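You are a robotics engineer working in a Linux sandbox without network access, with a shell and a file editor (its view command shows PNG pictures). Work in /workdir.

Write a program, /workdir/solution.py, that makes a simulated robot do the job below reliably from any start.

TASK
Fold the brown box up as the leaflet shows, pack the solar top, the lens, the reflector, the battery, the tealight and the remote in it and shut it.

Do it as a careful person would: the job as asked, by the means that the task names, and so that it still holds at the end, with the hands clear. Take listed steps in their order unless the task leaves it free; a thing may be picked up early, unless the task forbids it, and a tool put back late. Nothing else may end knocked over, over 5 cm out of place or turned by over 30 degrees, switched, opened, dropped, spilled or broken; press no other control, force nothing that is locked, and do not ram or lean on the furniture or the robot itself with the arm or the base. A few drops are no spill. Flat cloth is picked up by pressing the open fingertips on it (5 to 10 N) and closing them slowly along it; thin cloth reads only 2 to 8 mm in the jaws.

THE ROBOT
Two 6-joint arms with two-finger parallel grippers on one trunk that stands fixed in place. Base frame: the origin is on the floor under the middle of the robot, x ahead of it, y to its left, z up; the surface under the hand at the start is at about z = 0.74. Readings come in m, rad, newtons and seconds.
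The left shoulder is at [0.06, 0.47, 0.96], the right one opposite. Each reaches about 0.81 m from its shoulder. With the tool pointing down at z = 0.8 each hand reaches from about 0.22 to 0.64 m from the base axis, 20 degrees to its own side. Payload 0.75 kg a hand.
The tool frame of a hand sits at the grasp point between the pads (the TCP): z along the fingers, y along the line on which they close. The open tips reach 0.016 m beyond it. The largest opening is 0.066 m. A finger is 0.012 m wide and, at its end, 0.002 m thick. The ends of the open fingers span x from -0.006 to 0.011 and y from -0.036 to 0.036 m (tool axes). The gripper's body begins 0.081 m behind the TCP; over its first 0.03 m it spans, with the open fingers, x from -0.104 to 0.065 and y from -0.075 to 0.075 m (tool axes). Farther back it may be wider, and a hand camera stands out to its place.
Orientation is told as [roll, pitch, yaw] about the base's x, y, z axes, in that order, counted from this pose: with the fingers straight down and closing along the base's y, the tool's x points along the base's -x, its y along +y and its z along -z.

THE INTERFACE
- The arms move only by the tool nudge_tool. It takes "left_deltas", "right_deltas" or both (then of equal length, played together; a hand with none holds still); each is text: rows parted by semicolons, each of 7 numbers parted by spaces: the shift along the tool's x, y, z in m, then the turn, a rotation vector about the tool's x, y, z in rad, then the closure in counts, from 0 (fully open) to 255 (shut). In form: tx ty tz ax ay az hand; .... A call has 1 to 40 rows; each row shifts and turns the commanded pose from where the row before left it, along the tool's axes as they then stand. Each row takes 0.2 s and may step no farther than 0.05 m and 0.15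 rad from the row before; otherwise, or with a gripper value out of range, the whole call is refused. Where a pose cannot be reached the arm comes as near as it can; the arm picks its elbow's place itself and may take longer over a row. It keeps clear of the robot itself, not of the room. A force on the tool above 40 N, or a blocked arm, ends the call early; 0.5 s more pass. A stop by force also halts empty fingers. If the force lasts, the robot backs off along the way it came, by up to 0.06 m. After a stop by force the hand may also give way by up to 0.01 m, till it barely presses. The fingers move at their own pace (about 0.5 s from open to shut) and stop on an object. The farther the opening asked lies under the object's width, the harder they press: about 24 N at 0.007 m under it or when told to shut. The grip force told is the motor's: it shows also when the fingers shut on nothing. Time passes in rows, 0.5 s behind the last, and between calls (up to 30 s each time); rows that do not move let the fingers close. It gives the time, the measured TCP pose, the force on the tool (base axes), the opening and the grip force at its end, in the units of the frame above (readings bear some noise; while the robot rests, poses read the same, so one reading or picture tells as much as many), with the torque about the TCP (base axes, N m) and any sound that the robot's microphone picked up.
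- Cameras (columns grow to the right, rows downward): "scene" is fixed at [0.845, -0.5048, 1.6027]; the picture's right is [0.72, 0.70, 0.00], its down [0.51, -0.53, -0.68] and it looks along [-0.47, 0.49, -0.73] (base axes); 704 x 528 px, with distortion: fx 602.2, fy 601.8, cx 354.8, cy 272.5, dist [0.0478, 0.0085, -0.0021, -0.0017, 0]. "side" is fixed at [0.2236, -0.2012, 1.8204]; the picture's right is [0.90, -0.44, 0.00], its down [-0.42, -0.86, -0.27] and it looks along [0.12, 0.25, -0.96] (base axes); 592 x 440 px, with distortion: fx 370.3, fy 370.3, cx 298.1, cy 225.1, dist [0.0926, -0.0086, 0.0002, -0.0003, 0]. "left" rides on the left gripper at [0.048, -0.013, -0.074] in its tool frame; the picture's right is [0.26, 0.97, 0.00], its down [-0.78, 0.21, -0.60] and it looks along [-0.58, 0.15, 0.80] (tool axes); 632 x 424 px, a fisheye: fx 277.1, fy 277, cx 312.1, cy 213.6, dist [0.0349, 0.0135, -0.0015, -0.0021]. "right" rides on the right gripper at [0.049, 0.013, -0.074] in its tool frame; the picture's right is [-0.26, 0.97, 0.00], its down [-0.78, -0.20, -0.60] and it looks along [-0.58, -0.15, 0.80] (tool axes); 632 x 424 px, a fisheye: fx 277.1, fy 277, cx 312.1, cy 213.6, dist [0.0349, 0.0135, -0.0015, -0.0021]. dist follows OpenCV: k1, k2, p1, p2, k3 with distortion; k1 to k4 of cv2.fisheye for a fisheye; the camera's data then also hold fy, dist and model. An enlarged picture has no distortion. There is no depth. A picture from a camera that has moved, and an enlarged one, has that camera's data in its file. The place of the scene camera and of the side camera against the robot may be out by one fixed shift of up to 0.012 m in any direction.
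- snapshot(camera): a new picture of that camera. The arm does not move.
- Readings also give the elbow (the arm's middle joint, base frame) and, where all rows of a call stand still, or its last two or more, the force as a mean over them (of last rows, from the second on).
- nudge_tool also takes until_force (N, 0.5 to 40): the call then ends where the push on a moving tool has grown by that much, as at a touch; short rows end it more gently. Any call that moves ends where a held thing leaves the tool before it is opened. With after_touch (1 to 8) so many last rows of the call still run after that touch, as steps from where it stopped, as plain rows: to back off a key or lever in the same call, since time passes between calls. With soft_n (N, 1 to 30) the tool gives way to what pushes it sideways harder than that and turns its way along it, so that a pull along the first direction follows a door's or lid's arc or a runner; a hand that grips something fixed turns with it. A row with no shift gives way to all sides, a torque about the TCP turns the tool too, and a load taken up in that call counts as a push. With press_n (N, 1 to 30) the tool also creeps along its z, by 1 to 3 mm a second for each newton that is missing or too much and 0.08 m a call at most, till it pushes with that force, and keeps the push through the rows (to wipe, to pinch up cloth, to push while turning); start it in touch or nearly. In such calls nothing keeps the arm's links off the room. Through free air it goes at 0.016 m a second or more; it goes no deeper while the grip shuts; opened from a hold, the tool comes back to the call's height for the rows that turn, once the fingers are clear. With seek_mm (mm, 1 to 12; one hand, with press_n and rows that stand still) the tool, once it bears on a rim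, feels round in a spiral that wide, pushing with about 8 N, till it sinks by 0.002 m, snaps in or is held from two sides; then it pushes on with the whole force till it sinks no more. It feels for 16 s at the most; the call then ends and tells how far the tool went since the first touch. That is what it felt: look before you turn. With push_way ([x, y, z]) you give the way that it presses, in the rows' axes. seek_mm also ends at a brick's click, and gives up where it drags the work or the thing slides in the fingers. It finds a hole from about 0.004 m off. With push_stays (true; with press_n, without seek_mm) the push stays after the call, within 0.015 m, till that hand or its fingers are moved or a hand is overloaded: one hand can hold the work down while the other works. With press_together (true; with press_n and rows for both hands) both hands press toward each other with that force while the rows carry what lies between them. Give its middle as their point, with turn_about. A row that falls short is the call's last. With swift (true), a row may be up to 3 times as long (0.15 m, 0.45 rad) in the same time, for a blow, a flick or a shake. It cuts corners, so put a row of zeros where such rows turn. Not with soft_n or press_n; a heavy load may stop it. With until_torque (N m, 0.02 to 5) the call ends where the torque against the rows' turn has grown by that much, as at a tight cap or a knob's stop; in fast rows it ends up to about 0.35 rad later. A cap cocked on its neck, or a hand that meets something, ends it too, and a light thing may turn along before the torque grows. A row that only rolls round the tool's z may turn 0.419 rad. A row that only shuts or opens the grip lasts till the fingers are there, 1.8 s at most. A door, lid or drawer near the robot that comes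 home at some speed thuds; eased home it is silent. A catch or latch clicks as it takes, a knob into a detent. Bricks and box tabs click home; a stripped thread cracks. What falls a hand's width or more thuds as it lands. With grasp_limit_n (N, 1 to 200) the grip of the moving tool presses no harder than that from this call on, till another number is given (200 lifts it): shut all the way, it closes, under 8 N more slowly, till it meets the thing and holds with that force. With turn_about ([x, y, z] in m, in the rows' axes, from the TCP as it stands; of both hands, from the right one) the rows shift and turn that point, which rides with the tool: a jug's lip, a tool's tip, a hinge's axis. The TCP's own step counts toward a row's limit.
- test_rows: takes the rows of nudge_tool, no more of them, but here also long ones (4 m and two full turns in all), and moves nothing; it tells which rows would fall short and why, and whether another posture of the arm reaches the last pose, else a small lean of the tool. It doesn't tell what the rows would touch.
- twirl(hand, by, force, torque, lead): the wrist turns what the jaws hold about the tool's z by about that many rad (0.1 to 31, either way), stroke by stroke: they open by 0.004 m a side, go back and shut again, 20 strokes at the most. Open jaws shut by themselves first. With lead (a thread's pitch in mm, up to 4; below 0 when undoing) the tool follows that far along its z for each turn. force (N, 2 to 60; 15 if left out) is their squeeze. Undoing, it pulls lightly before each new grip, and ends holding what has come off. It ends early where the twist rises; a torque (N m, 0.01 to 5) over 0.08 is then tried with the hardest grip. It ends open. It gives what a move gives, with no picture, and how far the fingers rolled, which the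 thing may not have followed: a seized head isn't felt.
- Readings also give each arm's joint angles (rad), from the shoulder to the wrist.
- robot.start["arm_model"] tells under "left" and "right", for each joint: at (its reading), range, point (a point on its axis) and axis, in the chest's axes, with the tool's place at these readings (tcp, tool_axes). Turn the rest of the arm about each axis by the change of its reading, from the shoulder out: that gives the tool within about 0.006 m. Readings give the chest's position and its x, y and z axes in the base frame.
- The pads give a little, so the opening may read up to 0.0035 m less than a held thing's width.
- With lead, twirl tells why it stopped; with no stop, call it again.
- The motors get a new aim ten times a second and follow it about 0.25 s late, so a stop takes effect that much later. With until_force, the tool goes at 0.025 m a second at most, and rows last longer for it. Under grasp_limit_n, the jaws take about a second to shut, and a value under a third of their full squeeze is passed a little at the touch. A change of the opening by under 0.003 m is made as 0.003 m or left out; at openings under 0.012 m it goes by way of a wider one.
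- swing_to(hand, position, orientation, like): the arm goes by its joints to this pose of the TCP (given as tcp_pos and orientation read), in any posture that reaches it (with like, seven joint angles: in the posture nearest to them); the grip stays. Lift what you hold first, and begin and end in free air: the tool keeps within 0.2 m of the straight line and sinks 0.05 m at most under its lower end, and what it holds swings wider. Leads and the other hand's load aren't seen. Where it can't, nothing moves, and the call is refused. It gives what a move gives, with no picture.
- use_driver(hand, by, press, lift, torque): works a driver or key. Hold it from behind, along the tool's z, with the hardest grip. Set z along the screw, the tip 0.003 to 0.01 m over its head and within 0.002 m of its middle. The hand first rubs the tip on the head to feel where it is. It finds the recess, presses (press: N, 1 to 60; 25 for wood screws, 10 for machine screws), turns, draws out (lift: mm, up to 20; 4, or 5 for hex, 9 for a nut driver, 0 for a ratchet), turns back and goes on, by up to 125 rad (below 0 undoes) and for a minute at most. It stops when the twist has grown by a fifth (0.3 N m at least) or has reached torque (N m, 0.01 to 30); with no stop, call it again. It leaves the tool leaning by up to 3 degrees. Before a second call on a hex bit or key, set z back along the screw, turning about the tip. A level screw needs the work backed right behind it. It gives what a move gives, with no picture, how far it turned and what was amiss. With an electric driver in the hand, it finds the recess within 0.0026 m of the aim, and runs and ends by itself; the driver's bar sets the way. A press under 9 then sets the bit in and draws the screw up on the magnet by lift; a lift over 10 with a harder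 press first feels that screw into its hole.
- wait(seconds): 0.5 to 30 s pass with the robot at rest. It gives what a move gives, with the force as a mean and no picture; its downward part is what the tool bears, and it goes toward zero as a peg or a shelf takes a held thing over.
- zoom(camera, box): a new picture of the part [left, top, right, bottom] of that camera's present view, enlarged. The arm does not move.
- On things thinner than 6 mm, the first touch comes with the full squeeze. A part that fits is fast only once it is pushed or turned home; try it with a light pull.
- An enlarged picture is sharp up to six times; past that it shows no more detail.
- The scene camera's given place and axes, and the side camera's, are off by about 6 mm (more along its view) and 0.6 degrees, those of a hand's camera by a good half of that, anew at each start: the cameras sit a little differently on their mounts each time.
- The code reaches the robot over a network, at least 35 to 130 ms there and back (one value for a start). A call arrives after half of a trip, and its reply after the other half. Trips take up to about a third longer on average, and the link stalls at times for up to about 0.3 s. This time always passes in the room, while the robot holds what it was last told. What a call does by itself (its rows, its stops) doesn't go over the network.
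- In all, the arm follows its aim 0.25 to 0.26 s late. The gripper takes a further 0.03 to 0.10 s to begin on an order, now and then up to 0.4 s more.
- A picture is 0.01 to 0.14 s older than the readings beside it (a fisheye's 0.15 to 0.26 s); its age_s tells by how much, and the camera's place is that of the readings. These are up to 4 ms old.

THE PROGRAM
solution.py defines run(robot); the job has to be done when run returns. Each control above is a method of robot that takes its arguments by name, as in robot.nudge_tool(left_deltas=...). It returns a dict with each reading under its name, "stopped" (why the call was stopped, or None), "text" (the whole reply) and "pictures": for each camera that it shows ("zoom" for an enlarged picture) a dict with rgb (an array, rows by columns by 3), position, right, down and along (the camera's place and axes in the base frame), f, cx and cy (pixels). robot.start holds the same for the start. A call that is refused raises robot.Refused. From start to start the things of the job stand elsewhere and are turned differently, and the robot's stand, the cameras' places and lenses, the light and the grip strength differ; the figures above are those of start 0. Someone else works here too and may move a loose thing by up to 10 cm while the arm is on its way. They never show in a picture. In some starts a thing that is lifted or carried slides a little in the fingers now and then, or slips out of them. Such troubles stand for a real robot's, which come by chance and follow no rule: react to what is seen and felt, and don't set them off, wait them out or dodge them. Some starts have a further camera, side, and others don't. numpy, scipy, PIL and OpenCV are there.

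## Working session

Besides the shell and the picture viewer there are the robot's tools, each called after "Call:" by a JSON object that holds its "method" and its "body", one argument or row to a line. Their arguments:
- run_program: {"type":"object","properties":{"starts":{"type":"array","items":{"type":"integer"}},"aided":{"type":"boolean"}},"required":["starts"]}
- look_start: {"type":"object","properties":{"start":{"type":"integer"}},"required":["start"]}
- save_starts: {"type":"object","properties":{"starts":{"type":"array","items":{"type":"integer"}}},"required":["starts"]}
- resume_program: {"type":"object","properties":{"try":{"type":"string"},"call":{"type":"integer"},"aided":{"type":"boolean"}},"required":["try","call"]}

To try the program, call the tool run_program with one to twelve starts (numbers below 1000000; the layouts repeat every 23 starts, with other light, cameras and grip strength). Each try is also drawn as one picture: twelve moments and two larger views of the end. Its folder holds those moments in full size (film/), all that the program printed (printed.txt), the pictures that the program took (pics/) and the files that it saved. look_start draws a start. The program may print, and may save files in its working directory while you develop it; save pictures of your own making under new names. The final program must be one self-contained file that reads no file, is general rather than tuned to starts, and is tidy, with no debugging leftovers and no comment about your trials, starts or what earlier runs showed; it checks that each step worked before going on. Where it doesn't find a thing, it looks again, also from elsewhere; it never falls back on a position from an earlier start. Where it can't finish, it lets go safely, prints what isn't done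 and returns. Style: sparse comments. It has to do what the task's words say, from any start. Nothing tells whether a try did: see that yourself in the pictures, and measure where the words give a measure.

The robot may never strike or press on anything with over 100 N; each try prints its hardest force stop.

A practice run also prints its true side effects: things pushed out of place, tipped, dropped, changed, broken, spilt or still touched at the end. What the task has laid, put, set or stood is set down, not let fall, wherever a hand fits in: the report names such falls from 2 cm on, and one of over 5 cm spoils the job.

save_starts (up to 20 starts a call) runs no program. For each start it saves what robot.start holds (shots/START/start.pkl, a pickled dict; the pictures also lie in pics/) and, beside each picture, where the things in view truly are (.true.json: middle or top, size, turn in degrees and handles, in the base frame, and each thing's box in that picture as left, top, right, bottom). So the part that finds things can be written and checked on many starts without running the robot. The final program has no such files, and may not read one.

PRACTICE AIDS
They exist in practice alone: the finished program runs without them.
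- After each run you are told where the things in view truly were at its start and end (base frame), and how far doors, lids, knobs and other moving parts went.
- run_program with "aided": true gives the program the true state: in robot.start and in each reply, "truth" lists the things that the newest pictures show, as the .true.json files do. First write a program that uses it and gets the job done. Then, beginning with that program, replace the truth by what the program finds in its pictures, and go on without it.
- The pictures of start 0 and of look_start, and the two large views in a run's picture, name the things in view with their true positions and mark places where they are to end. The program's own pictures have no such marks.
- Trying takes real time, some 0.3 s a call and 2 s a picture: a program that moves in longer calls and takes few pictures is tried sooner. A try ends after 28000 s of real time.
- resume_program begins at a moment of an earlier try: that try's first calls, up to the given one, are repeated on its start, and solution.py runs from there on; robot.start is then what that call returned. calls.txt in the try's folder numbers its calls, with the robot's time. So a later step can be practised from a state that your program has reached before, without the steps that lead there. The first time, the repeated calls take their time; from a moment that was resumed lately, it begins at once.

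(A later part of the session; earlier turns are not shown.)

```bash
cd /workdir; cat dev/a_fold.py
```

```text
def corner(side=0, gap=0.):
    """The fingertip's corner that is lowest when the hand leans towards its camera."""
    return np.array([.011, side * gap / 2, .016])


def hinge(x, y, heading):
    """A crease's frame on the flat blank: x runs out along the flap, z up."""
    return pose(rot(Z, heading), (x, y, CARD / 2))


def stance(arm, H, lean, tilt=0):
    """Tool axes that close along H's x, point back along it by tilt and lean to the shoulder; and which finger is outermost."""
    side = np.sign((arm.shoulder - H[:3, 3]) @ H[:3, 1])
    return H[:3, :3] @ rot(Y, tilt) @ rot(X, -side * lean) @ rot(Z, -side * 90) @ DOWN, side


class Hold:
    """One hand that pins the card to the table."""

    def __init__(self, rig, arm, B, spot, lean=35, force=20, hover=.005):
        self.rig, self.arm, self.force, self.hover = rig, arm, force, hover
        self.T = tool_at(stance(arm, B, lean)[0], apply(B, [*spot, CARD]), corner())
        rig.travel({arm: (shift(0, 0, .09) @ self.T, .012)})
        rig.move({arm: [shift(0, 0, hover) @ self.T]}, step=.02)
        rig.settle([arm], .002)

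    def against(self, push):
        return self.arm.pushing(self.T, -.45 * push * [1, 1, 0] - self.force * Z, corner())

    def press(self):
        self.rig.move({self.arm: [self.against(0 * Z)]}, step=.005)
        return self

    def release(self, height=.09):
        self.rig.move({self.arm: [shift(0, 0, self.hover) @ self.T]}, step=.008)
        self.rig.move({self.arm: [shift(0, 0, height) @ self.T]})


class Fold:
    """One hand that pushes a flap over, from where its rim stands a little off the table."""

    def __init__(self, rig, arm, H, reach, start, lean=35, tilt=8):
        self.rig, self.arm, self.H, self.reach, self.start = rig, arm, H, reach, start
        self.R, self.side = stance(arm, H, lean, tilt)
        self.slope, self.depth, self.floor = 83 - tilt, .008 if tilt < 20 else .01, 0

    def hover(self):
        self.rig.travel({self.arm: (shift(0, 0, .09) @ self.tool(self.start, .008 * X), self.gap(self.start))})
        return self

    def touch(self):
        self.rig.land(self.arm, self.tool(self.start, .008 * X))
        self.rig.move({self.arm: [self.tool(self.start)]}, step=.004)
        return self

    def gap(self, angle):
        return np.interp(angle, [30, 60, 110, 150], [OPEN, .025, .025, .014])

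    def point(self, angle):
        return corner(self.side, self.gap(angle))

    def place(self, angle):
        edge, face = self.reach * polar(angle) - CARD / 2 * polar(angle + 90), polar(max(angle, self.slope))
        return edge - face * min(self.depth, (edge[2] - self.floor) / face[2])

    def tool(self, angle, off=0 * X):
        return tool_at(self.R, apply(self.H, self.place(angle) + off), self.point(angle))

    def push(self, hold, top, dwell=4):
        rig, arm, bias, angle = self.rig, self.arm, 0 * X, self.start
        for goal in [*np.arange(angle + 2, top - 3, 10), top, top, top]:
            ways = {arm: [], hold.arm: []}
            for angle in (angle + goal) / 2, goal:
                way = polar(max(angle + 90, self.slope + 85))
                force = self.H[:3, :3] @ way * (min(2.5 + .135 * angle, 7) if self.slope > 60 else 7) / (way @ polar(angle + 90))
                ways[arm].append((arm.pushing(self.tool(angle, bias), force, self.point(angle)), self.gap(angle)))
                ways[hold.arm].append(hold.against(force))
            if not rig.move(ways, step=.005):
                break
            if goal == top:
                rig.call('wait', seconds=dwell)
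            miss = apply(inv(self.H) @ arm.now, self.point(angle)) - self.place(angle)
            bias = bias - .6 * miss
            note(rig, f' a {angle} e {1000*miss@polar(angle):.1f} {1000*miss@polar(angle+90):.1f} b {1000*bias@polar(angle):.1f} {1000*bias@polar(angle+90):.1f}', 'side|wing|flap')
        back = [self.tool(a) for a in np.arange(angle, .5 * top, -10)] + [self.tool(.5 * top, .008 * X)]
        rig.move({arm: back + [shift(0, 0, .05) @ back[-1]], hold.arm: [hold.against(0 * Z)]}, step=.008)


def drag(rig, B, G):
    """Presses both hands on the flat blank and slides it towards G."""
    spots = {rig.left: (0, .13), rig.right: (.02, -.2)}

    def tool(arm, share, z=CARD):
        place = apply(B @ from_vector(share * to_vector(inv(B) @ G)), [*spots[arm], z])
        return tool_at(stance(arm, shift(B[:3, 3]), 25)[0], place, corner())

    force = {arm: 4 * unit((tool(arm, 1) - tool(arm, 0))[:3, 3]) - 12 * Z for arm in spots}
    rig.travel({arm: (tool(arm, 0, .07), .02) for arm in spots})
    rig.move({arm: [tool(arm, 0, .008)] for arm in spots}, step=.015)
    rig.settle(rig.arms, .002)
    rig.move({arm: [arm.pushing(tool(arm, 0), -12 * Z, corner())] for arm in spots}, step=.005)
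    rig.move({arm: [arm.pushing(tool(arm, t), force[arm], corner()) for t in (.1, .5, 1.3, 1.3)] for arm in spots}, step=.008)
    rig.move({arm: [shift(0, 0, .004) @ arm.now, shift(0, 0, .07) @ arm.now] for arm in spots}, step=.01)


def crease_side(rig, B, sx, flat, top=40):
    """Pins one side and lifts the blank by its other edge, which leaves the pinned side a little raised."""
    holder, arm = rig.arms[::-sx]
    H, reach = B @ hinge(sx * .1015, -.015, 90 + 90 * sx), .253
    hold = Hold(rig, holder, B, (sx * .122, -.015), 32).press()
    R, side = stance(arm, H, 32, 12 if flat else 8)
    point, squeeze = corner(side, OPEN), 11 if flat else 6

    def push(*steps, step=.003):
        forces = [H[:3, :3] @ force for _, force in steps]
        rig.move({arm: [arm.pushing(tool_at(R, apply(H, place), point), force, point) for (place, _), force in zip(steps, forces)],
                  holder: [hold.against(force) for force in forces]}, step=step)
        return apply(inv(H) @ arm.now, point)

    def lifted(angle, share=1):
        return first + reach * (polar(angle) - X), share * ((.5 + .04 * angle) * polar(angle + 90) - squeeze * polar(angle))

    rig.travel({arm: (tool_at(R, apply(H, [reach + .008, 0, .07]), point), OPEN)})
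    rig.land(arm, tool_at(R, apply(H, [reach + .007, 0, .005]), point))
    floor = push(([reach + .005, 0, -CARD / 2], -(5 if flat else 1) * Z))[2]
    first = push(([reach - .002, 0, floor], [-4, 0, -5] if flat else [-2, 0, 0]))
    first = push((first, [-squeeze, 0, -3 * flat]))
    note(rig, f' in {1000*first}', 'side')
    for angle in range(10, top + 1, 10):
        miss = push(lifted(angle - 8), lifted(angle - 5), lifted(angle), step=.006) - lifted(angle)[0]
        note(rig, f' a {angle} e {1000*miss@polar(angle):.1f} {1000*miss@polar(angle+90):.1f}', 'side')
        if miss @ polar(angle) < -.012:
            break
    rig.call('wait', seconds=5)
    low = max(.5 * (angle - 15), 3)
    push(*[lifted(a, .6) for a in np.linspace(angle, low, 5)], (lifted(low)[0] + .015 * X, 0 * X), step=.01)
    rig.move({arm: [shift(0, 0, .04) @ arm.goal]})
    hold.release()


def fold_side(rig, B, sx, start, top):
    holder, arm = rig.arms[::sx]
    hold = Hold(rig, holder, B, (-sx * .065, -.01), 33).press()
    Fold(rig, arm, B @ hinge(sx * .1015, -.005, 90 - 90 * sx), .05, start).hover().touch().push(hold, top)
    hold.release()


def fold_ears(rig, B, sy, ears, top):
    holder, arm = rig.arms[::-sy]
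    hold = Hold(rig, holder, B, (0, -sy * .08), 30, 15).press()
    for sx, angle in ears.items():
        fold_ear(rig, arm, B, sx, sy, top, min(angle - 7, max(angle, 0) - 25))
    hold.release()


def crease_front(rig, B, top=42):
    """Pins the front wall and tips the tray about its crease, which leaves the wall a little raised."""
    arm, hold = rig.right, Hold(rig, rig.left, B, (0, .14)).press()
    T = pinch(rig, arm, tool_at(stance(arm, B, 25)[0], apply(B, [-.1015, -.055, .028])))

    def tipped(angle):
        tip = apply(B @ turn(X, -angle, [0, .1065, CARD / 2]) @ inv(B) @ T, fingertip())
        return tool_at(rot(B[:3, 0], -.65 * angle) @ T[:3, :3], tip)

    rig.move({arm: [arm.pushing(tipped(a), 2 * Z) for a in np.linspace(0, top, 8)]}, step=.012)
    rig.call('wait', seconds=6)
    note(rig, f'tipped gap {1000*arm.opening:.1f}', 'wall|side')
    rig.move({arm: [tipped(a) for a in np.linspace(top, 10, 6)]}, step=.012)
    let_go(rig, arm, tipped(12))
    hold.release()


def finger_hull(R, side, gap, depth):
    """Corners of the part of a finger that lies less than depth above its tip, from the tip."""
    tip = (np.array([[x, side * (gap / 2 + y), .016] for x in (.001, .011) for y in (0, .002)]) - corner(side, gap)) @ R.T
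    root = (np.array([[x, side * (gap / 2 + y), -.049] for x in (-.027, .029) for y in (.008, .027)]) - corner(side, gap)) @ R.T
    return np.vstack([tip, tip + (root - tip) * ((depth - tip[:, 2:]) / (root - tip)[:, 2:])])


def fold_ear(rig, arm, B, sx, sy, top=158, start=-25):
    """Swings an ear of an upright side inwards, pushing low on it so that the side stays up."""
    pivot = np.array([sx * .1015, sy * .103, 0])
    R, side = stance(arm, B @ hinge(*pivot[:2], 90 - 90 * sx), 35 if sx == sy == 1 else 25)
    point = corner(side, OPEN)

    def push(angle):
        return np.array([-sx * np.cos(np.radians(angle)), -sy * np.sin(np.radians(angle)), 0])

    def place(angle, clear=0):
        along = np.array([-sx * np.sin(np.radians(angle)), sy * np.cos(np.radians(angle)), 0])
        height = np.interp(angle, [60, 120], [.012, .028])
        hull = finger_hull(B[:3, :3].T @ R, side, OPEN, .048 - height)
        reaches = hull @ push(angle)
        touch = np.average(hull, 0, np.exp(reaches / .002))
        return pivot + (.043 - touch @ along) * along - (reaches.max() + CARD / 2 + clear) * push(angle) + height * Z

    def tool(angle, clear=0, off=0 * X):
        return tool_at(R, apply(B, place(angle, clear) + off), point)

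    rig.travel({arm: (shift(0, 0, .07) @ tool(start, .008), OPEN)})
    rig.move({arm: [tool(start, .008)]}, step=.015)
    rig.settle([arm], .002)
    bias, angle = 0 * X, start
    for goal in [*np.arange(20, top - 5, 30), top, top, top]:
        angles = np.linspace(angle, goal, 4)[1:]
        rig.move({arm: [arm.pushing(tool(a, 0, bias), B[:3, :3] @ push(a) * np.clip(a / 20, 0, 2), point) for a in angles]}, step=.006)
        angle = goal
        if goal == top:
            rig.call('wait', seconds=3)
        miss = apply(inv(B) @ arm.now, point) - place(angle)
        bias = bias - .6 * miss
        note(rig, f' a {angle} e {1000*miss}', ('N' if sx<0 else 'F')+'('+('f' if sy>0 else 'b')+'ear|side)')
        if np.linalg.norm(miss) > .01:
            break
    back = [tool(a) for a in np.arange(angle, 80, -10)] + [tool(80, .004)]
    rig.move({arm: back + [shift(0, 0, .06) @ back[-1]]}, step=.01)


def roll_front(rig, B, shape):
    """Raises the front wall and rolls the inner wall down over the ears with one finger, while the other comes to back the wall."""
    arm, H = rig.left, B @ hinge(-.01, .1065, 90)
    hold = Hold(rig, rig.right, B, (.055, -.005), 38).press()
    sprung = sum(shape) > 120
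    first = (90, 100, 13) if sprung else (max(shape[0], 8), *shape[1:])
    later = (40, 11, 9), (90, 11, 9), (90, 13, 12), (90, 100, 13), (90, 90, 90)
    start = sum(first)
    stages = np.array([first, *(stage for stage in later if sum(stage) > start + 15)])

    def place(angle):
        wall, top, _ = (np.interp(angle, stages.sum(1), column) for column in stages.T)
        edge = .051 * polar(wall) + .007 * polar(wall + top) + .049 * polar(angle) - CARD / 2 * polar(angle + 90)
        face = polar(max(angle, 84))
        return edge - face * (min(.012, edge[2] / face[2]) if angle < 90 else np.interp(angle, [215, 240], [.012, .005]))

    def grip(angle):
        tilt = np.interp(angle, [140, 160, 180, 200, 230], [32, 25, 12, 0, -7])
        R, outer = stance(arm, H, np.interp(angle, [40, 160], [0, 25]), tilt)
        backing = (np.interp(angle, [160, 190, 230], [.014, .002, -.001]) - place(max(angle, 160))[0]) / np.cos(np.radians(tilt))
        gap = backing * np.interp(angle, [70, 130], [0, 1])
        return R, corner(-outer, gap + np.interp(angle, [150, 200], [.004, 0])), gap

    def tool(angle, off=0 * X):
        R, point, _ = grip(angle)
        return tool_at(R, apply(H, place(angle) + off), point)

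    if sprung:
        push_upright(rig, H)
    else:
        rig.travel({arm: (shift(0, 0, .09) @ tool(start, .01 * X), 0)})
        rig.land(arm, tool(start, .01 * X))
    rig.move({arm: [(tool(start), grip(start)[2])]}, step=.004)
    bias, angle = 0 * X, start
    for goal in range(int(start) // 15 * 15 + 15, 241, 15):
        ways = {arm: [], hold.arm: []}
        for angle in np.linspace(angle, goal, 4)[1:]:
            way = polar(max(angle + 90, 155))
            force = way * np.interp(angle, [8, 50, 110, 115, 200, 210], [1.5, 3.5, 3.5, 7, 8, 9]) / (way @ polar(angle + 90))
            force = H[:3, :3] @ np.minimum(force, [0, 0, np.inf]) * ((angle - 200) / 40 if sprung else 1)
            ways[arm].append((arm.pushing(tool(angle, bias), force, grip(angle)[1]), grip(angle)[2]))
            ways[hold.arm].append(hold.against(force))
        if not rig.move(ways, step=.006):
            rig.move({arm: [shift(0, 0, .07) @ arm.now]})
            break
        miss = apply(inv(H) @ arm.now, grip(angle)[1]) - place(angle)
        bias = bias - .6 * miss
        note(rig, f' a {angle:.0f} e {1000*miss[[0,2]]} b {1000*bias[[0,2]]} gap {1000*grip(angle)[2]:.0f} {1000*arm.opening:.0f}', 'wall|lid|inner')
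    else:
        lock_front(rig, H, hold)
    hold.release()


def push_upright(rig, H):
    """Stands a front wall that has sprung back up again with the outer finger, the other one high over the inner wall."""
    arm = rig.left
    R, outer = stance(arm, H, 5, 45)
    point = corner(outer, OPEN)
    before, upright = (tool_at(R, apply(H, [x, 0, .024]), point) for x in (.045, .002))
    rig.travel({arm: (shift(0, 0, .08) @ before, OPEN)})
    rig.move({arm: [before]}, step=.015)
    rig.settle([arm], .002)
    rig.move({arm: [arm.pushing(upright, -6 * H[:3, 0], point)]}, step=.005)
    note(rig, ' upright', 'wall|lid|inner')


def lock_front(rig, H, hold):
    """Squeezes the foot of the inner wall past its dead centre and lets the tabs find their slots."""
    arm = rig.left
    R, outer = stance(arm, H, 25, -5)

    def go(x, z, gap, closure, down):
        point = corner(-outer, gap)
        T = arm.pushing(tool_at(R, apply(H, [x, 0, z]), point), -down * Z, point)
        rig.move({arm: [(T, closure), T], hold.arm: [hold.against(0 * Z)]}, step=.004)
        note(rig, f' lock {1000*apply(inv(H)@arm.now,corner(-outer,arm.opening))[[0,2]]} gap {1000*arm.opening:.1f}', 'fwall|top|inner')

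    go(-.031, .0015, .033, .033, 8)
    go(-.0135, .007, .016, 0, 0)
    rig.call('wait', seconds=3)
    for closure, down in (0, 0), (0, 8), (.005, 8), (.008, 8), (.011, 8), (.014, 8):
        go(-.0095, .007, .009, closure, down)
    let_go(rig, arm, arm.now)


def seat_front(rig, B):
    """Squeezes the foot of the inner wall and eases off again, while the other hand presses the tabs down."""
    left, right = rig.arms
    T = tool_at(stance(right, B @ hinge(0, .1, 205), 10, 43)[0], apply(B, [-.08, .0995, .054]))
    held = take_front(rig, B, .072, .011)
    rig.travel({right: (shift(0, -.1, .06) @ T, 0)})
    note(rig, f' pinched {1000*left.opening:.1f}', 'fwall|top|inner')
    rig.move({right: [shift(0, 0, .02) @ T, shift(0, 0, .006) @ T]}, step=.015)
    rig.settle([right], .0015)
    rig.move({right: [right.pushing(T, -16 * Z)] * 2}, step=.004)
    note(rig, f' pressed {1000*apply(inv(B),right.tip())}', 'fwall|top|inner')
    for closure in .005, .008, .011, .014:
        rig.move({left: [(held, closure), held]})
        note(rig, f' gap {1000*left.opening:.1f}', 'fwall|top|inner')
    rig.move({right: [shift(0, 0, .005) @ T, shift(0, 0, .02) @ T, shift(0, -.1, .06) @ T]}, step=.015)
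    let_go(rig, left, held)


def press_front(rig, B):
    """Presses on the wall's top to send the tabs home."""
    arm = rig.left
    T = tool_at(stance(arm, B @ hinge(0, .1, 180), 0, 28)[0], apply(B, [0, .0995, .053]))
    rig.travel({arm: (shift(0, 0, .06) @ T, 0)})
    rig.move({arm: [shift(0, 0, .006) @ T]}, step=.015)
    rig.settle([arm], .0015)
    rig.move({arm: [arm.pushing(T, -15 * Z)] * 3}, step=.004)
    rig.move({arm: [shift(0, 0, .005) @ T]}, step=.008)
    rig.move({arm: [shift(0, 0, .07) @ T]})
    note(rig, ' re-pressed', 'fwall|top|inner')


def pinch(rig, arm, T):
    rig.travel({arm: (shift(0, 0, .07) @ T, .03)})
    rig.move({arm: [T]}, step=.015)
    rig.settle([arm], .002)
    rig.move({arm: [(T, 0), T, T]})
    return T


def let_go(rig, arm, T):
    rig.move({arm: [(T, .03), T, shift(0, 0, .07) @ T]})


def take_front(rig, B, x=.002, z=.018):
    lean = np.interp(B[1, 3], [-.1, .1], [25, -3])
    return pinch(rig, rig.left, tool_at(stance(rig.left, B @ hinge(0, .103, 90), lean)[0], apply(B, [x, .103, z])))


def carry(rig, B, G):
    """Takes the tray by its front wall and slides it to G."""
    T = G @ inv(B) @ take_front(rig, B)
    rig.move({rig.left: [T]}, step=.008)
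    rig.settle([rig.left], .002)
    let_go(rig, rig.left, T)


def slip_under(rig, B, T, run_up=.025, gap=OPEN):
    """Tilts the tray so that the lid leaves the table while the right hand's lower finger slides under it to T. The left hand keeps its grip."""
    left, right = rig.arms
    inside = shift(0, 0, .009) @ T
    outside = shift(-run_up * B[:3, 1]) @ inside
    rig.travel({right: (shift(0, 0, .09) @ outside, gap)})
    rig.move({right: [outside]}, step=.015)
    held = take_front(rig, B)
    rig.move({left: [B @ turn(X, -15, [0, .106, 0]) @ inv(B) @ held] * 2}, step=.005)
    note(rig, ' tilted', 'wall|lid|inner')
    rig.move({right: [inside]}, step=.01)
    rig.settle([right], .0015)
    rig.move({right: [T]}, step=.005)
    rig.move({left: [held] * 2}, step=.005)
    note(rig, ' lowered', 'wall|lid|inner')
    return held


def raise_wing(rig, B, sx, top=45):
    """Slips a finger under the end of a wing and bends it up while the other hand pins the lid."""
    arm = rig.right
    R, lower = stance(arm, B @ hinge(0, 0, -90), 15 * (sx > 0), 45)
    point = fingertip(lower, OPEN)

    def place(angle):
        x, _, z = .033 * polar(angle)
        return np.array([sx * (.098 + x + .0086), -.323, max(z - .009, .005)])

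    def tool(angle, off=0 * X):
        return tool_at(R, apply(B, place(angle) + off), point)

    let_go(rig, rig.left, slip_under(rig, B, tool(22), .035))
    hold = Hold(rig, rig.left, B, (sx * .025, -.26), 42, 20, .02)
    bias, angle = 0 * X, 22
    for goal in 22, 34, top, top:
        ways = {arm: [], hold.arm: []}
        for angle in (angle + goal) / 2, goal:
            force = B[:3, :3] @ (9 * polar(angle + 90) * [sx, 0, 1] + 5 * Y)
            ways[arm].append(arm.pushing(tool(angle, bias), force, point))
            ways[hold.arm].append(hold.against(force))
        rig.move(ways, step=.004)
        if goal == top:
            rig.call('wait', seconds=2)
        miss = apply(inv(B) @ arm.now, point) - place(angle)
        bias = bias - .6 * miss
        note(rig, f' w {angle} e {1000*miss}', 'wall|lid|inner')
    rig.move({arm: [tool(20), tool(20, -.03 * Y), tool(20, .06 * Z - .04 * Y)], hold.arm: [hold.against(0 * Z)]}, step=.008)
    hold.release()


def fold_wing(rig, B, sx, start, top):
    fold = Fold(rig, rig.right, B @ hinge(sx * .098, -.315, 90 - 90 * sx), .041, start, 34 + 4 * sx).hover()
    hold = Hold(rig, rig.left, B, (0, -.255), 42).press()
    fold.touch().push(hold, top)
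    hold.release()


def fold_flap(rig, B, start, top):
    fold = Fold(rig, rig.right, B @ hinge(0, -.3565, -90), .0425, max(start, 12), 10, 40)
    if start > 25:
        fold.hover().touch()
    else:
        let_go(rig, rig.left, slip_under(rig, B, fold.tool(fold.start)))
    hold = Hold(rig, rig.left, B, (0, -.28), 42, 20, .015)
    fold.push(hold, top, .5)
    hold.release()


def on_lid(angle, reach):
    """A place on the lid's outer face, in the back wall's hinge frame, when the lid points at that angle."""
    wall = np.interp(angle, [0, 23, 104], [0, 13, 90])
    return .0515 * polar(wall) + reach * polar(angle) - CARD / 2 * polar(angle + 90)


def under_lid(arm, H, angle, off=0 * X):
    return tool_at(stance(arm, H, 10, 45)[0], apply(H, on_lid(angle, .2025) - .03 * polar(max(angle, 68)) + off))


def raise_lid(rig, B):
    """Holds the tray and lifts the lid by its end till the back wall stands, then lets it come back to about where it rests."""
    arm, H = rig.right, B @ hinge(-.025, -.1065, -90)
    held = slip_under(rig, B, under_lid(arm, H, 11), .05, 0)
    rig.move({rig.left: [rig.left.pushing(B @ turn(X, 9, [0, .103, .018]) @ inv(B) @ held, -8 * Z)]}, step=.005)
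    for angles in np.linspace(11, 60, 8), np.linspace(65, 115, 8):
        rig.move({arm: [arm.pushing(under_lid(arm, H, a), H[:3, :3] @ polar(a + 90) * 1.5) for a in angles]}, step=.012)
        note(rig, f' lid {angles[-1]}', 'wall|lid|inner')
    rig.call('wait', seconds=6)
    rig.move({arm: [under_lid(arm, H, a) for a in np.linspace(115, 35, 9)] + [under_lid(arm, H, 35, .06 * X)]}, step=.02)
    rig.move({arm: [under_lid(arm, H, 35, .06 * X + .08 * Z)]})
    let_go(rig, rig.left, held)


def span(arm, H, upper, lower, force=0 * X, lean=0):
    """The waypoint that has the fingertips at two places in H, pushing with that force."""
    across = np.subtract(lower, upper)
    R, side = stance(arm, H, lean, np.degrees(np.arctan2(-across[2], across[0])))
    gap = min(np.linalg.norm(across), OPEN)
    return arm.pushing(tool_at(R, apply(H, upper), fingertip(-side, gap)), H[:3, :3] @ force), gap


def upper_tip(arm, H):
    return apply(inv(H), arm.tip(-stance(arm, H, 0)[1]))


def shut_lid(rig, B, start):
    """The right hand brings the lid over and backs the box, while the left hand stops it sliding and then tucks the flap in."""
    left, right = rig.arms
    H, F = B @ hinge(-.025, -.1065, -90), B @ hinge(-.025, 0, 90)

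    def place(angle):
        return on_lid(angle, np.interp(angle, [85, 100, 108], [.175, .09, .05]))

    def closer(angle, off=0 * X, push=0):
        force = polar(angle + 90) * np.interp(angle, [60, 85, 108, 115], [0, 1, 3.5, 7]) - push * X
        across = polar(np.interp(angle, [100, 120], [-45, -38])) * np.interp(angle, [108, 125], [1e-4, OPEN])
        if angle > 145:
            across = [.002, 0, .036] - place(angle)
        return span(right, H, place(angle) + off, place(angle) + across + off, force, 10)

    def backstop(y, z, push=0):
        return span(left, F, [y, 0, z], [y, 0, z] + 1e-4 * polar(-45), -push * X)

    def on_top(rise):
        return [-.1065, 0, .0515] + .181 * polar(rise) + CARD / 2 * polar(rise + 90)

    def on_flap(rise, fold):
        return [-.1065, 0, .0515] + .2025 * polar(rise) + .028 * polar(rise - fold) + CARD / 2 * polar(rise - fold + 90)

    rig.travel({left: backstop(.135, .11), right: closer(start, .09 * X + .05 * Z)})
    rig.move({left: [backstop(.12, .04), backstop(.111, .038)], right: [closer(start, .03 * X), closer(start)]}, step=.012)
    bias, angle = 0 * X, start
    for goal in 65, 85, 100, 110, 125, 135, 145, 153, 153:
        angles = np.linspace(angle, goal, 4)[1:]
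        rig.move({right: [closer(a, bias) for a in angles],
                  left: [backstop(.11, .038, np.interp(a, [70, 115, 150], [0, 5, 0])) for a in angles]}, step=.008)
        angle = goal
        miss = upper_tip(right, H) - place(angle)
        bias = bias - .6 * miss
        note(rig, f' a {angle} e {1000*miss[[0,2]]}', 'wall|lid|inner')
    wide = .064 * X
    rig.move({left: [backstop(.17, .045), backstop(.17, .19), span(left, F, on_top(38), on_top(38) + wide)]}, step=.02)
    rig.move({left: [span(left, F, on_top(rise), on_top(rise) + wide, -Z) for rise in (28, 20)]}, step=.008)
    lead = on_top(20) - upper_tip(left, F)
    note(rig, f' caught {1000*lead}', 'wall|lid|inner')
    for rise, fold in (19, 55), (19, 72), (18, 87), (17, 98), (16, 104), (16, 104), (13, 103), (10, 101):
        force = polar(rise - fold - 90) * np.interp(fold, [58, 104], [0, 8]) - 3 * Z
        rig.move({left: [span(left, F, on_top(rise) + lead, on_flap(rise, fold) + lead, force)], right: [closer(angle, bias, -force[0])]}, step=.005)
        slip, miss = upper_tip(left, F) - on_top(rise), upper_tip(right, H) - place(angle)
        lead, bias = lead - .6 * slip, bias - .6 * miss * X
        note(rig, f' t {rise} {fold} {1000*slip[[0,2]]} {1000*miss[[0,2]]} gap {1000*left.gap:.0f} {1000*left.opening:.0f}', 'wall|lid|inner')
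    rig.move({left: [span(left, F, on_top(9) + lead, on_top(9) + lead + .056 * polar(-22), -3 * Z)], right: [closer(angle, bias)]}, step=.005)
    note(rig, ' out', 'wall|lid|inner')
    pressed = span(left, F, on_top(0) + lead, on_top(0) + lead + .06 * polar(-22), -3 * Z)
    rig.move({left: [pressed], right: [closer(angle, bias, 2)]}, step=.004)
    note(rig, ' pressed', 'wall|lid|inner')
    rig.call('wait', seconds=5)
    rig.move({right: [closer(angle, .015 * X), closer(angle, .05 * X + .08 * Z)]}, step=.008)
    note(rig, ' off', 'wall|lid|inner')
    rig.move({left: [span(left, F, on_top(3), on_top(3) + .06 * polar(-22))]}, step=.004)
    note(rig, ' eased', 'wall|lid|inner')
    rig.move({left: [shift(0, .1, .15) @ left.goal]})
    note(rig, ' free', 'wall|lid|inner')
```

```bash
cd /workdir; cat dev/0_head.py dev/a_core.py
```

```text
"""Folds a flat mailer box, packs six things in it and shuts it, with two arms and their wrist cameras.

The box's frame has its origin under the middle of the base, y towards the front wall and x along that wall, away from the robot.
"""
import re

import cv2
import numpy as np
from scipy.ndimage import map_coordinates
from scipy.optimize import least_squares
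from scipy.spatial.transform import Rotation

X, Y, Z = np.eye(3)
inv = np.linalg.inv
DOWN = np.diag([-1., 1., -1.])
UPPER_ARM, FOREARM, HAND = .3059, .3, .1998
UPPER_BEND = np.arctan2(.3, .06)
JOINT_LOW = np.array([-3.0, -1.78, .07, -3.0, -1.8, -3.0])
JOINT_HIGH = np.array([3.0, 1.2, 3.07, 3.0, 2.16, 3.0])
JOINT_FRICTION = np.array([.0035, .012, .0075, .004, .004, .004])
JOINT_STIFFNESS = np.array([110., 265., 230., 60., 80., 15.])
OPEN = .066
HAND_BODY = np.array([(x, side * y, z) for side in (-1, 1) for x, y, z in (
    (.02, .076, -.072), (-.02, .076, -.072), (.02, .076, -.1), (-.02, .076, -.1), (.065, .027, -.074), (-.104, .026, -.085))])
TABLE, CARD = .74, .003


class Trouble(Exception):
    pass


def unit(v):
    v = np.asarray(v, float)
    return v / np.linalg.norm(v)


def polar(degrees):
    return np.array([np.cos(np.radians(degrees)), 0, np.sin(np.radians(degrees))])


def pose(R=np.eye(3), p=(0, 0, 0)):
    T = np.eye(4)
    T[:3, :3], T[:3, 3] = R, p
    return T


def shift(*p):
    return pose(p=np.hstack(p))


def rot(axis, degrees):
    return Rotation.from_rotvec(unit(axis) * np.radians(degrees)).as_matrix()


def turn(axis, degrees, about=(0, 0, 0)):
    R = rot(axis, degrees)
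    return pose(R, np.asarray(about) - R @ about)


def from_vector(v):
    return pose(Rotation.from_rotvec(v[3:]).as_matrix(), v[:3])


def to_vector(T):
    return np.r_[T[:3, 3], Rotation.from_matrix(T[:3, :3]).as_rotvec()]


def apply(T, points):
    return np.asarray(points, float) @ T[:3, :3].T + T[:3, 3]


def fingertip(side=0, gap=0.):
    return np.array([.006, side * gap / 2, .016])


def tool_at(R, place, point=fingertip()):
    return pose(R, np.asarray(place, float) - R @ point)


class Arm:
    """Kinematics of one arm, its calibration and the state of its joints' friction."""

    def __init__(self, name, reply):
        self.name = name
        self.shoulder = np.array(reply['arm_model'][name]['point'][1]) + reply['chest position']
        self.signs = np.array([-1, 1, 1, -1, 1, -1]) if name == 'left' else np.ones(6)
        self.offsets, self.mount, self.eye = np.zeros(6), np.eye(4), None
        self.gap = reply[name + '_finger_gap']
        self.trim, self.kept_off = np.zeros(6), 0
        self.astray = True  # the commanded pose isn't known till a swing has set it
        self.read(reply)
        self.restart()

    def read(self, reply):
        self.q = np.array(reply[self.name + '_joint angles'])[[0, 1, 3, 4, 5, 6]] * self.signs
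        R = Rotation.from_euler('xyz', reply[self.name + '_orientation']).as_matrix() @ DOWN
        self.reading = pose(R, reply[self.name + '_tcp_pos'])
        self.opening = reply[self.name + '_finger_gap']

    def restart(self):
        self.sent, self.aim, self.way = self.reading, self.q, np.zeros(6)

    def forward(self, q):
        rise, dip = UPPER_BEND - q[1], q[1] + q[2] - np.pi / 2
        r = UPPER_ARM * np.cos(rise) + FOREARM * np.cos(dip)
        z = UPPER_ARM * np.sin(rise) - FOREARM * np.sin(dip)
        R = (Rotation.from_euler('ZY', [q[0], dip]) * Rotation.from_euler('XYX', q[3:])).as_matrix() @ rot(Y, 90)
        return pose(R, self.shoulder + [r * np.cos(q[0]), r * np.sin(q[0]), z] + HAND * R[:, 2])

    def true(self, q):
        return self.mount @ self.forward(q + self.offsets)

    def solve(self, T, near=None, slack=1e-6):
        """Joint readings that put the real tool at T, give or take some slack, or None."""
        S = inv(self.mount) @ T
        w = S[:3, 3] - HAND * S[:3, 2] - self.shoulder
        r, d = np.hypot(w[0], w[1]), np.clip(np.linalg.norm(w), .1, UPPER_ARM + FOREARM - .003)
        waist = np.arctan2(w[1], w[0])
        rise = np.arctan2(w[2], r) + np.arccos((UPPER_ARM ** 2 + d * d - FOREARM ** 2) / (2 * UPPER_ARM * d))
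        dip = -np.arctan2(w[2] - UPPER_ARM * np.sin(rise), r - UPPER_ARM * np.cos(rise))
        M = Rotation.from_euler('ZY', [waist, dip]).as_matrix().T @ S[:3, :3] @ rot(Y, -90)
        a, b, c = Rotation.from_matrix(M).as_euler('XYX')
        if near is not None and np.cos(a - near[3]) < 0:
            a, b, c = a - np.copysign(np.pi, a), -b, c - np.copysign(np.pi, c)
        q = np.array([waist, UPPER_BEND - rise, dip + np.pi / 2 - UPPER_BEND + rise, a, b, c]) - self.offsets
        q = np.clip(q, JOINT_LOW, JOINT_HIGH)
        return q if (abs(self.true(q) - T) * [1, 1, 1, 3]).max() < slack else None

    def reach(self, T, near=None):
        q = self.solve(T, near, .06)
        if q is None:
            raise Trouble(f'the {self.name} hand cannot reach {np.round(T[:3, 3], 3)}')
        return q

    def order(self, q):
        """The pose to command so that sag and friction leave the joints at q, but short of the robot's platform."""
        self.way = np.clip(self.way + (q - self.aim) / .001, -1, 1)
        self.aim = q
        upper, fore = UPPER_ARM * np.cos(UPPER_BEND - q[1]), FOREARM * np.sin(q[1] + q[2])
        sag = np.array([0, .004 + .045 * upper + .025 * fore, .025 * fore, 0, 0, 0])
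        T = self.forward(q + JOINT_FRICTION * self.way - sag + self.trim)
        x, _, z = apply(T, HAND_BODY).T
        self.kept_off = max(0, *np.interp(z, [.825, .87, .9], [.176, .162, 0]) - x)
        return shift(self.kept_off, 0, 0) @ T

    def pushing(self, T, force, point=fingertip()):
        """The pose to aim at so that the point of a tool held up at T pushes with that force."""
        q = self.reach(T)
        J = np.array([apply(self.true(q + e * 1e-5), point) - apply(T, point) for e in np.eye(6)]) / 1e-5
        return self.true(q + J @ force / JOINT_STIFFNESS)

    @property
    def now(self):
        return self.true(self.q)

    @property
    def goal(self):
        return self.true(self.aim)

    def tip(self, side=0):
        return apply(self.now, fingertip(side, self.opening))


class Rig:
    def __init__(self, robot):
        self.robot, self.clicks = robot, 0
        self.left, self.right = self.arms = [Arm(name, robot.start) for name in ('left', 'right')]

    def call(self, control, **arguments):
        reply = getattr(self.robot, control)(**arguments)
        self.clicks += ' '.join(re.findall(r'heard:.*', reply['text'])).count('click')
        for arm in self.arms:
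            arm.read(reply)
            arm.astray |= bool(reply['stopped']) or f'{arm.name} hand out of reach' in reply['text']
        return reply

    def swing(self, arm, T):
        q, arm.trim = arm.reach(T), np.zeros(6)
        sent = arm.order(q)
        angles = Rotation.from_matrix(sent[:3, :3] @ DOWN).as_euler('xyz')
        like = np.insert(q * arm.signs, 2, 0)
        self.call('swing_to', hand=arm.name, position=sent[:3, 3].tolist(), orientation=angles.tolist(), like=like.tolist())
        arm.sent, arm.astray = sent, False

    def move(self, ways, step=.03, **options):
        """Takes each arm through its waypoints: poses, or (pose, gap) pairs. False where a force stopped it."""
        ways = {arm: [w if isinstance(w, tuple) else (w, None) for w in way] for arm, way in ways.items()}
        length = max(map(len, ways.values()))
        last = {arm: (arm.goal, arm.gap, arm.aim) for arm in ways}
        plan = {arm: [] for arm in ways}
        for i in range(length):
            targets = {arm: way[min(i, len(way) - 1)] for arm, way in ways.items()}
            moves = {arm: to_vector(inv(last[arm][0]) @ targets[arm][0]) for arm in ways}
            count = max(max(np.linalg.norm(v[:3]) / step, np.linalg.norm(v[3:]) / min(.09, step * 10)) for v in moves.values())
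            count = max(1, int(np.ceil(count - .01)))
            for arm, (T, gap) in targets.items():
                start, first_gap, q = last[arm]
                gap = first_gap if gap is None else gap
                for t in np.arange(1, count + 1) / count:
                    q = arm.reach(start @ from_vector(moves[arm] * t), q)
                    plan[arm].append((q, first_gap + t * (gap - first_gap)))
                last[arm] = T, gap, q
        return self.play(plan, **options)

    def play(self, plan, **options):
        """Runs rows of (joints, gap) for each arm."""
        done, length = 0, max(map(len, plan.values()))
        while done < length:
            texts = {}
            for arm, rows in plan.items():
                lines = []
                for q, arm.gap in rows[done:done + 40]:
                    sent = arm.order(q)
                    closure = int(np.clip(round(255 * (1 - arm.gap / OPEN)), 0, 255))
                    step = to_vector(inv(arm.sent) @ sent)
                    step /= max(1, np.linalg.norm(step[:3]) / .049, np.linalg.norm(step[3:]) / .148)
                    lines.append(' '.join(f'{v:.6f}' for v in step) + f' {closure}')
                    arm.sent = arm.sent @ from_vector(step)
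                texts[arm.name + '_deltas'] = ';'.join(lines)
            stopped = self.call('nudge_tool', **texts, **options)['stopped']
            if not stopped:
                done += 40
                continue
            print('stopped:', stopped)  # note(
            for arm in self.arms:
                arm.restart()
            row = re.search(r'row (\d+)', stopped)
            if not (row and 'left the tool' in stopped):
                return False
            done += int(row[1])
        return True

    def travel(self, goals):
        """Takes arms through free air by their joints, each to a pose or a (pose, gap) pair."""
        goals = {arm: goal if isinstance(goal, tuple) else (goal, arm.gap) for arm, goal in goals.items()}
        ends = {arm: arm.reach(T) for arm, (T, _) in goals.items()}
        count = max(np.abs(q - arm.aim) @ [.5, .5, .4, .25, .3, .25] for arm, q in ends.items())
        shares = np.linspace(0, 1, int(count / .04) + 3)[1:]
        plan = {arm: [(arm.aim + t * (q - arm.aim), goals[arm][1]) for t in shares] for arm, q in ends.items()}
        if not self.play(plan):
            raise Trouble('a hand met something on its way')
        for arm, (T, _) in goals.items():
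            if arm.astray or np.abs(arm.q - arm.aim).max() > .04:
                print('resync', arm.name, arm.q - arm.aim)  # note(
                self.swing(arm, T)

    def settle(self, arms, tolerance=.001, tries=4):
        """In free air: corrects what the friction model left over."""
        goals = {arm: arm.goal for arm in arms}
        for _ in range(tries):
            off = [arm for arm in arms if np.linalg.norm(apply(goals[arm], fingertip()) - arm.tip()) > tolerance + 2 * arm.kept_off]
            if not off:
                return
            for arm in off:
                arm.trim = np.clip(arm.trim + .8 * (arm.aim - arm.q), -.015, .015)
                arm.aim = arm.q
            self.move({arm: [goals[arm]] for arm in off})

    def land(self, arm, T):
        """Comes down to a pose just over the table, slowly at the last."""
        for height, step, tolerance in (.01, .015, .003), (0, .004, .0015):
            self.move({arm: [shift(0, 0, height) @ T]}, step=step)
            self.settle([arm], tolerance)

    def look(self, camera, pause=.6):
        if pause:
            self.call('wait', seconds=pause)
        return self.view(self.robot.snapshot(camera=camera), camera)

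    def view(self, reply, camera):
        return View(reply['pictures'][camera], camera, {arm.name: arm for arm in self.arms}.get(camera))
```

```bash
cd /workdir; cat dev/x44.py dev/x40.py dev/mk.sh dev/final.sh; cat dev/x_dev.py; ls runs | tail -30; ls runs/081_start132 runs/081_start129; cat runs/081_start132/printed.txt | cut -c1-300 | tail -30
```

```text
JLOG=[]
_play=Rig.play
def _logplay(g,plan,**k):
    before={a.name:(a.q.copy(),a.way.copy()) for a in g.arms}
    r=_play(g,plan,**k)
    import inspect
    st=[f.function for f in inspect.stack(0)[1:5]]
    for a in plan:
        JLOG.append(dict(n=g.robot.n,tag=TAG[0],st=st,arm=a.name,q0=before[a.name][0],q=a.q.copy(),aim=a.aim.copy(),way=a.way.copy(),trim=a.trim.copy(),off=a.tip()-apply(a.goal,fingertip()),tip=a.tip(),F=g.robot.last[a.name+'_ft_force'],Tq=g.robot.last[a.name+'_ft_torque'],gap=a.opening,cmd=a.solve(a.mount@a.sent,a.aim,.06)+a.offsets if a.solve(a.mount@a.sent,a.aim,.06) is not None else None))
    return r
Rig.play=_logplay
def run(robot):
    def f():
        job=Job(Spy(robot))
        job.find_blank(); job.fold_sides(); job.fold_ears(); job.fold_front(); job.pack(); job.fold_lid(); job.shut()
    guarded(f)
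    pickle.dump(JLOG,open('jlog.pkl','wb'))
def run(robot):
    def f():
        job=Job(Spy(robot))
        job.find_blank(); job.fold_sides(); job.fold_ears(); job.fold_front(); job.pack(); job.fold_lid(); job.shut()
    guarded(f)
#!/bin/bash
cd /workdir/dev; cat a_*.py b_*.py x_dev.py "$@" > ../solution.py; python3 -c "import ast;ast.parse(open('../solution.py').read())"
#!/bin/bash
cd /workdir/dev; cat 0_head.py a_*.py b_*.py | grep -v 'note(' > ../solution.py; python3 -m pyflakes ../solution.py 2>/dev/null; python3 -c "import ast;ast.parse(open('../solution.py').read())"; wc -l ../solution.py


import pickle, os
np.set_printoptions(linewidth=200, suppress=True, precision=1)
class Spy:
    def __init__(s, robot, n=0): s.r=robot; s.n=n; s.start=robot.start; s.Refused=robot.Refused; s.truth={}; s.note(robot.start)
    def note(s, r):
        for t in r.get('truth',[]) or []: s.truth[t['name']]=t
        s.fresh={t['name'] for t in r.get('truth',[]) or []}; s.last=r
    def __getattr__(s, k):
        def f(**kw):
            r=getattr(s.r,k)(**kw); s.n+=1; s.note(r); return r
        return f
def short(n): return n[10:].replace('right','N').replace('left','F').replace(' ','').replace('front','f').replace('back','b')
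def ang(g): return ' '.join(f"{short(n)}={t['now']:.1f}" for n,t in g.robot.truth.items() if 'now' in t and abs(t['now'])>.5 and n in g.robot.fresh)
def truebox(g):
    t=g.robot.truth['brown box']; return pose(rot(Z,t['yaw']+180),[*t['centre'][:2],.74])
def tell(g,tag,*arms):
    B=inv(truebox(g)); t=g.robot.truth['brown box']; s=tag
    for a in arms:
        s+=f" {a.name[0]} tip {1000*apply(B,a.tip())} off {1000*(a.tip()-apply(a.goal,fingertip()))} F {np.round(g.robot.last[a.name+'_ft_force'])} gap {1000*a.opening:.0f}"
    print(s,'|',ang(g),'| box',t['centre'],t['yaw'],t['tilt'])
def save(g,name):
    r=g.robot; g.robot=None; pickle.dump((g,r.n),open(name+'.pkl','wb')); g.robot=r; print('saved',name,'call',r.n)
class U(pickle.Unpickler):
    def find_class(s,m,n): return globals()[n] if n in globals() and isinstance(globals()[n],type) else super().find_class(m,n)
def load(robot,path):
    d,n=pickle.load(open('/workdir/runs/'+path+'.pkl','rb'))
    def mk(o):
        if isinstance(o,dict) and '__cls' in o:
            if id(o) not in seen:
                x=seen[id(o)]=object.__new__(globals()[o['__cls']]); x.__dict__.update({k:mk(v) for k,v in o.items() if k!='__cls'})
            return seen[id(o)]
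        if isinstance(o,(list,tuple)): return type(o)(mk(v) for v in o)
        if isinstance(o,dict): return {k:mk(v) for k,v in o.items()}
        return o
    seen={}; g=mk(d); g.robot=Spy(robot,n); return g
def save(g,name):
    seen={}
    def un(o):
        if isinstance(o,Spy): return None
        if type(o).__name__ in globals() and isinstance(o,globals()[type(o).__name__]) and hasattr(o,'__dict__'):
            if id(o) not in seen:
                x=seen[id(o)]={'__cls':type(o).__name__}; x.update({k:un(v) for k,v in o.__dict__.items()})
            return seen[id(o)]
        if isinstance(o,(list,tuple)): return type(o)(un(v) for v in o)
        if isinstance(o,dict): return {k:un(v) for k,v in o.items()}
        return o
    pickle.dump((un(g),g.robot.n),open(name+'.pkl','wb')); print('saved',name,'call',g.robot.n)
def aided_calibration(g):
    B=truebox(g)
    g.swing(g.right,pose(DOWN,[.3,-.45,1.0]))
    for arm,sg in ((g.left,1),(g.right,-1)):
        S=[]
        for yaw,lean,side,p in ((60,25,0,(.36,.1,.9)),(90,45,0,(.40,.02,.84)),(0,30,10,(.3,.05,.88)),(-30,20,-10,(.3,0,.92)),(120,35,20,(.5,.1,.87)),(160,30,10,(.5,.12,.92)),(90,10,-15,(.4,.12,.85)),(45,10,20,(.38,.08,.86))):
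            R=rot(X,-sg*lean)@rot(Y,-side)@rot(Z,-sg*yaw)@DOWN
            T=pose(R,np.array(p)*[1,sg,1]+[0,-.1*(sg<0),0])
            if S: g.move({arm:[T]})
            else: g.swing(arm,T)
            v=g.look(arm.name); C,H,n=sight_blank(v,inv(B)@v.T)
            e=to_vector(inv(v.T)@B@C)
            if n>40: S.append((v.q,B@C,whitener(H))); r=calibrate(arm,S)
            print(arm.name,n,1000*e,round((r**2).sum()))
        g.move({arm:[pose(DOWN,[.3,sg*.4,1.0])]})
        print(1000*arm.offsets,1000*to_vector(inv(arm.first_eye)@arm.eye))
def state(g): b=g.robot.truth['brown box']; return f"{ang(g)} box {b['centre'][:2]} {b['yaw']}"+(f" tilt {b['tilt']}" if b['tilt'] else '')
ARMLOG=[]
_read=Arm.read
def _logread(s,r):
    _read(s,r)
    if hasattr(s,'sent'): ARMLOG.append((s.name,s.sent,s.q,s.reading,r[s.name+'_ft_force'],r[s.name+'_ft_torque'],s.way))
Arm.read=_logread
def savelog(): pickle.dump(ARMLOG,open('armlog.pkl','wb'))
import re
def note(g,text,only=''):
    b=g.robot.truth['brown box']
    print(text,*[w for w in ang(g).split() if re.search(only,w) and abs(float(w.split('=')[1]))>1],b['centre'][:2],b['yaw'],*(['tilt',b['tilt']] if b['tilt'] else []))
SEEN=set()
_call=Rig.call
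def _hear(g,c,**k):
    r=_call(g,c,**k)
    for l in r.get('text','').split('\n'):
        if re.search('sound|click|thud|heard',l,re.I): print('HEARD',l[:150])
        elif l.strip() and not re.match(r'(left|right)_|clock|chest',l):
            key=re.sub(r'[-\d.]+','#',l)
            if key not in SEEN or re.search('short|clear|near',l): SEEN.add(key); print('TEXT',g.robot.n,c,l[:260])
    return r
Rig.call=_hear
def trueitem(g,n):
    t=g.robot.truth[n]; return pose(rot(Z,t['yaw']),[*t['centre'][:2],.74])
def where(g,*names):
    B=inv(truebox(g)); print(*[f"{n} {1000*apply(B,g.robot.truth['brown box '+n]['centre'])} {g.robot.truth['brown box '+n]['now']}" for n in names if 'brown box '+n in g.robot.fresh])

PARTS={'right':'near','left':'far','lid wing':'wing','lid flap':'flap'}
def partname(n):
    n=n[10:]
    for a,b in PARTS.items(): n=n.replace(a,b)
    return n
HINGES=[f'{e} {p}' for e in ('near','far') for p in ('side','front ear','back ear','wing')]+['front wall','wall top','inner wall','back wall','lid','flap']
LOG=[]; TAG=['']; LOUD=[]
def record(g,views,what):
    LOG.append(dict(tag=TAG[0],what=what,n=g.robot.n,truth=dict(g.robot.truth),fresh=set(g.robot.fresh),
        views=[dict(name=v.name,png=cv2.imencode('.png',v.rgb)[1],T=v.T,q=v.q,tool=v.arm.now,gap=v.arm.opening,focal=v.focal,centre=v.centre,dist=v.dist,model=v.model) for v in views]))
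def glance(g,arm,what): record(g,[g.look(arm.name)],what)
def aided_survey(job,views):
    g=job.rig; record(g,views,'survey'); job.B=truebox(g); old=dict(job.angles)
    for n,t in g.robot.truth.items():
        if 'now' in t and n.startswith('brown box'): job.angles[partname(n)]=t['now']
    b=g.robot.truth['brown box']
    print('  ->',*[f'{n}={a:.0f}' for n,a in job.angles.items() if abs(a-old[n])>2],b['centre'][:2],round((b['yaw']+360)%360-180),file=OUT)
import sys,io
OUT=io.StringIO()
def tag(job,what,attempt):
    TAG[0]=what; print('##',what,attempt,'call',job.rig.robot.n); print(what,attempt or '',end='',file=OUT); save(job,f'c{job.rig.robot.n}',job.rig)
def save(o,name,g=None):
    seen={}; g=g or o
    def un(o):
        if isinstance(o,Spy): return None
        if type(o).__name__ in globals() and isinstance(o,globals()[type(o).__name__]) and hasattr(o,'__dict__') and not isinstance(o,np.ndarray):
            if id(o) not in seen:
                x=seen[id(o)]={'__cls':type(o).__name__}; x.update({k:un(v) for k,v in o.__dict__.items()})
            return seen[id(o)]
        if isinstance(o,(list,tuple)): return type(o)(un(v) for v in o)
        if isinstance(o,dict): return {k:un(v) for k,v in o.items()}
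        return o
    pickle.dump((un(o),g.robot.n),open(name+'.pkl','wb'))
def loadjob(robot,path):
    job=load(robot,path); job.rig.robot=job.robot; del job.robot
    for a in job.rig.arms: a.__dict__.setdefault('braced',None)
    return job
_note=Spy.note
def _jump(s,r):
    for t in r.get('truth',[]) or []:
        o=s.truth.get(t['name'])
        if o and t['name'] in getattr(s,'fresh',()) and (t['name'] in ITEMS or t['name']=='brown box'):
            d=np.linalg.norm(np.subtract(o['centre'],t['centre'])[:2]); near=min(np.linalg.norm(np.subtract(r.get(h+'_tcp_pos',[0,0,0]),t['centre'])) for h in ('left','right'))
            if d>.015 and not re.search('moving|placing',TAG[0]) and (near>.05): print('JUMP',t['name'],s.n,o['centre'],t['centre'],round(near,3),file=OUT)
    _note(s,r)
Spy.note=_jump
def finish(short=True):
    pickle.dump(LOG,open('log.pkl','wb')); open('out.txt','w').write(OUT.getvalue())
import builtins
VERBOSE=io.StringIO()
def print(*a,file=None,**k):
    builtins.print(*a,file=VERBOSE,**k)
    if file is not None: builtins.print(*a,file=file,**k)
def guarded(f):
    import traceback
    try: f(); end='DONE'
    except Exception as e: print(traceback.format_exc()); end=f'FAILED {TAG[0]}: {e!r}'
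    finish(); open('verbose.txt','w').write(VERBOSE.getvalue()); builtins.print(end)

def report(job,views,B,angles,q):
    g=job.rig; record(g,views,'survey'); LOG[-1].update(B=B,angles=angles,B0=job.B,angles0=dict(job.angles))
    v=to_vector(inv(truebox(g))@B); T=job.__dict__.setdefault('truth',dict(FLAT)); old=dict(T); out=[]
    for n,t in g.robot.truth.items():
        if 'now' in t and n.startswith('brown box') and n in g.robot.fresh:
            k=partname(n); T[k]=t['now']
    for k in FLAT:
        if abs(T[k]-old[k])>4 or abs(angles[k]-job.angles[k])>5: out.append(f"{short('brown box '+k.replace('near','right').replace('far','left'))}={angles[k]:.0f}/{T[k]:.0f}")
    print(f' q{100*q:.0f} [{1000*v[0]:.0f} {1000*v[1]:.0f} {np.degrees(v[5]):.1f}]',*out,f'@{B[0,3]:.3f},{B[1,3]:.3f},{np.degrees(to_vector(B)[5]):.0f}',file=OUT)
def report_item(job,name):
    g=job.rig; t=g.robot.truth[name]; p=1000*(apply(inv(truebox(g)),t['centre'])-[*ITEMS[name].slot,0])
    print(f"({p[0]:.0f} {p[1]:.0f} {p[2]:.0f}{' tilt %s'%t['tilt'] if t['tilt'] else ''}{'' if name in job.packed else ' LOST'}) ",end='',file=OUT)
def felt(arm,point):
    q=arm.q; J=np.array([apply(arm.true(q+e*1e-5),point)-apply(arm.true(q),point) for e in np.eye(6)])/1e-5
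    W=np.array([1,1,1,1,1,.3])/np.array([.4,3,1.7,.25,.3,.06])
    return np.linalg.lstsq(J*W[:,None],JOINT_STIFFNESS*(arm.aim-q)*W,rcond=None)[0]
077_start116
077_start117
077_start118
077_start119
077_start120
077_start121
078_start112
079_start105
079_start112
080_start103
080_start106
080_start107
080_start109
080_start112
080_start113
080_start118
080_start119
080_start121
080_start122
081_start123
081_start124
081_start125
081_start126
081_start127
081_start128
081_start129
081_start130
081_start131
081_start132
081_start133
runs/081_start129:
calls.txt
film
film.png
pics
printed.txt
solution.py

runs/081_start132:
calls.txt
film
film.png
pics
printed.txt
solution.py
Stopped: shutting the lid did not work. Not done: shut the lid
```

```bash
cd /workdir; dev/mk.sh x44.py; wc -l solution.py
```

```text
1755 solution.py
```

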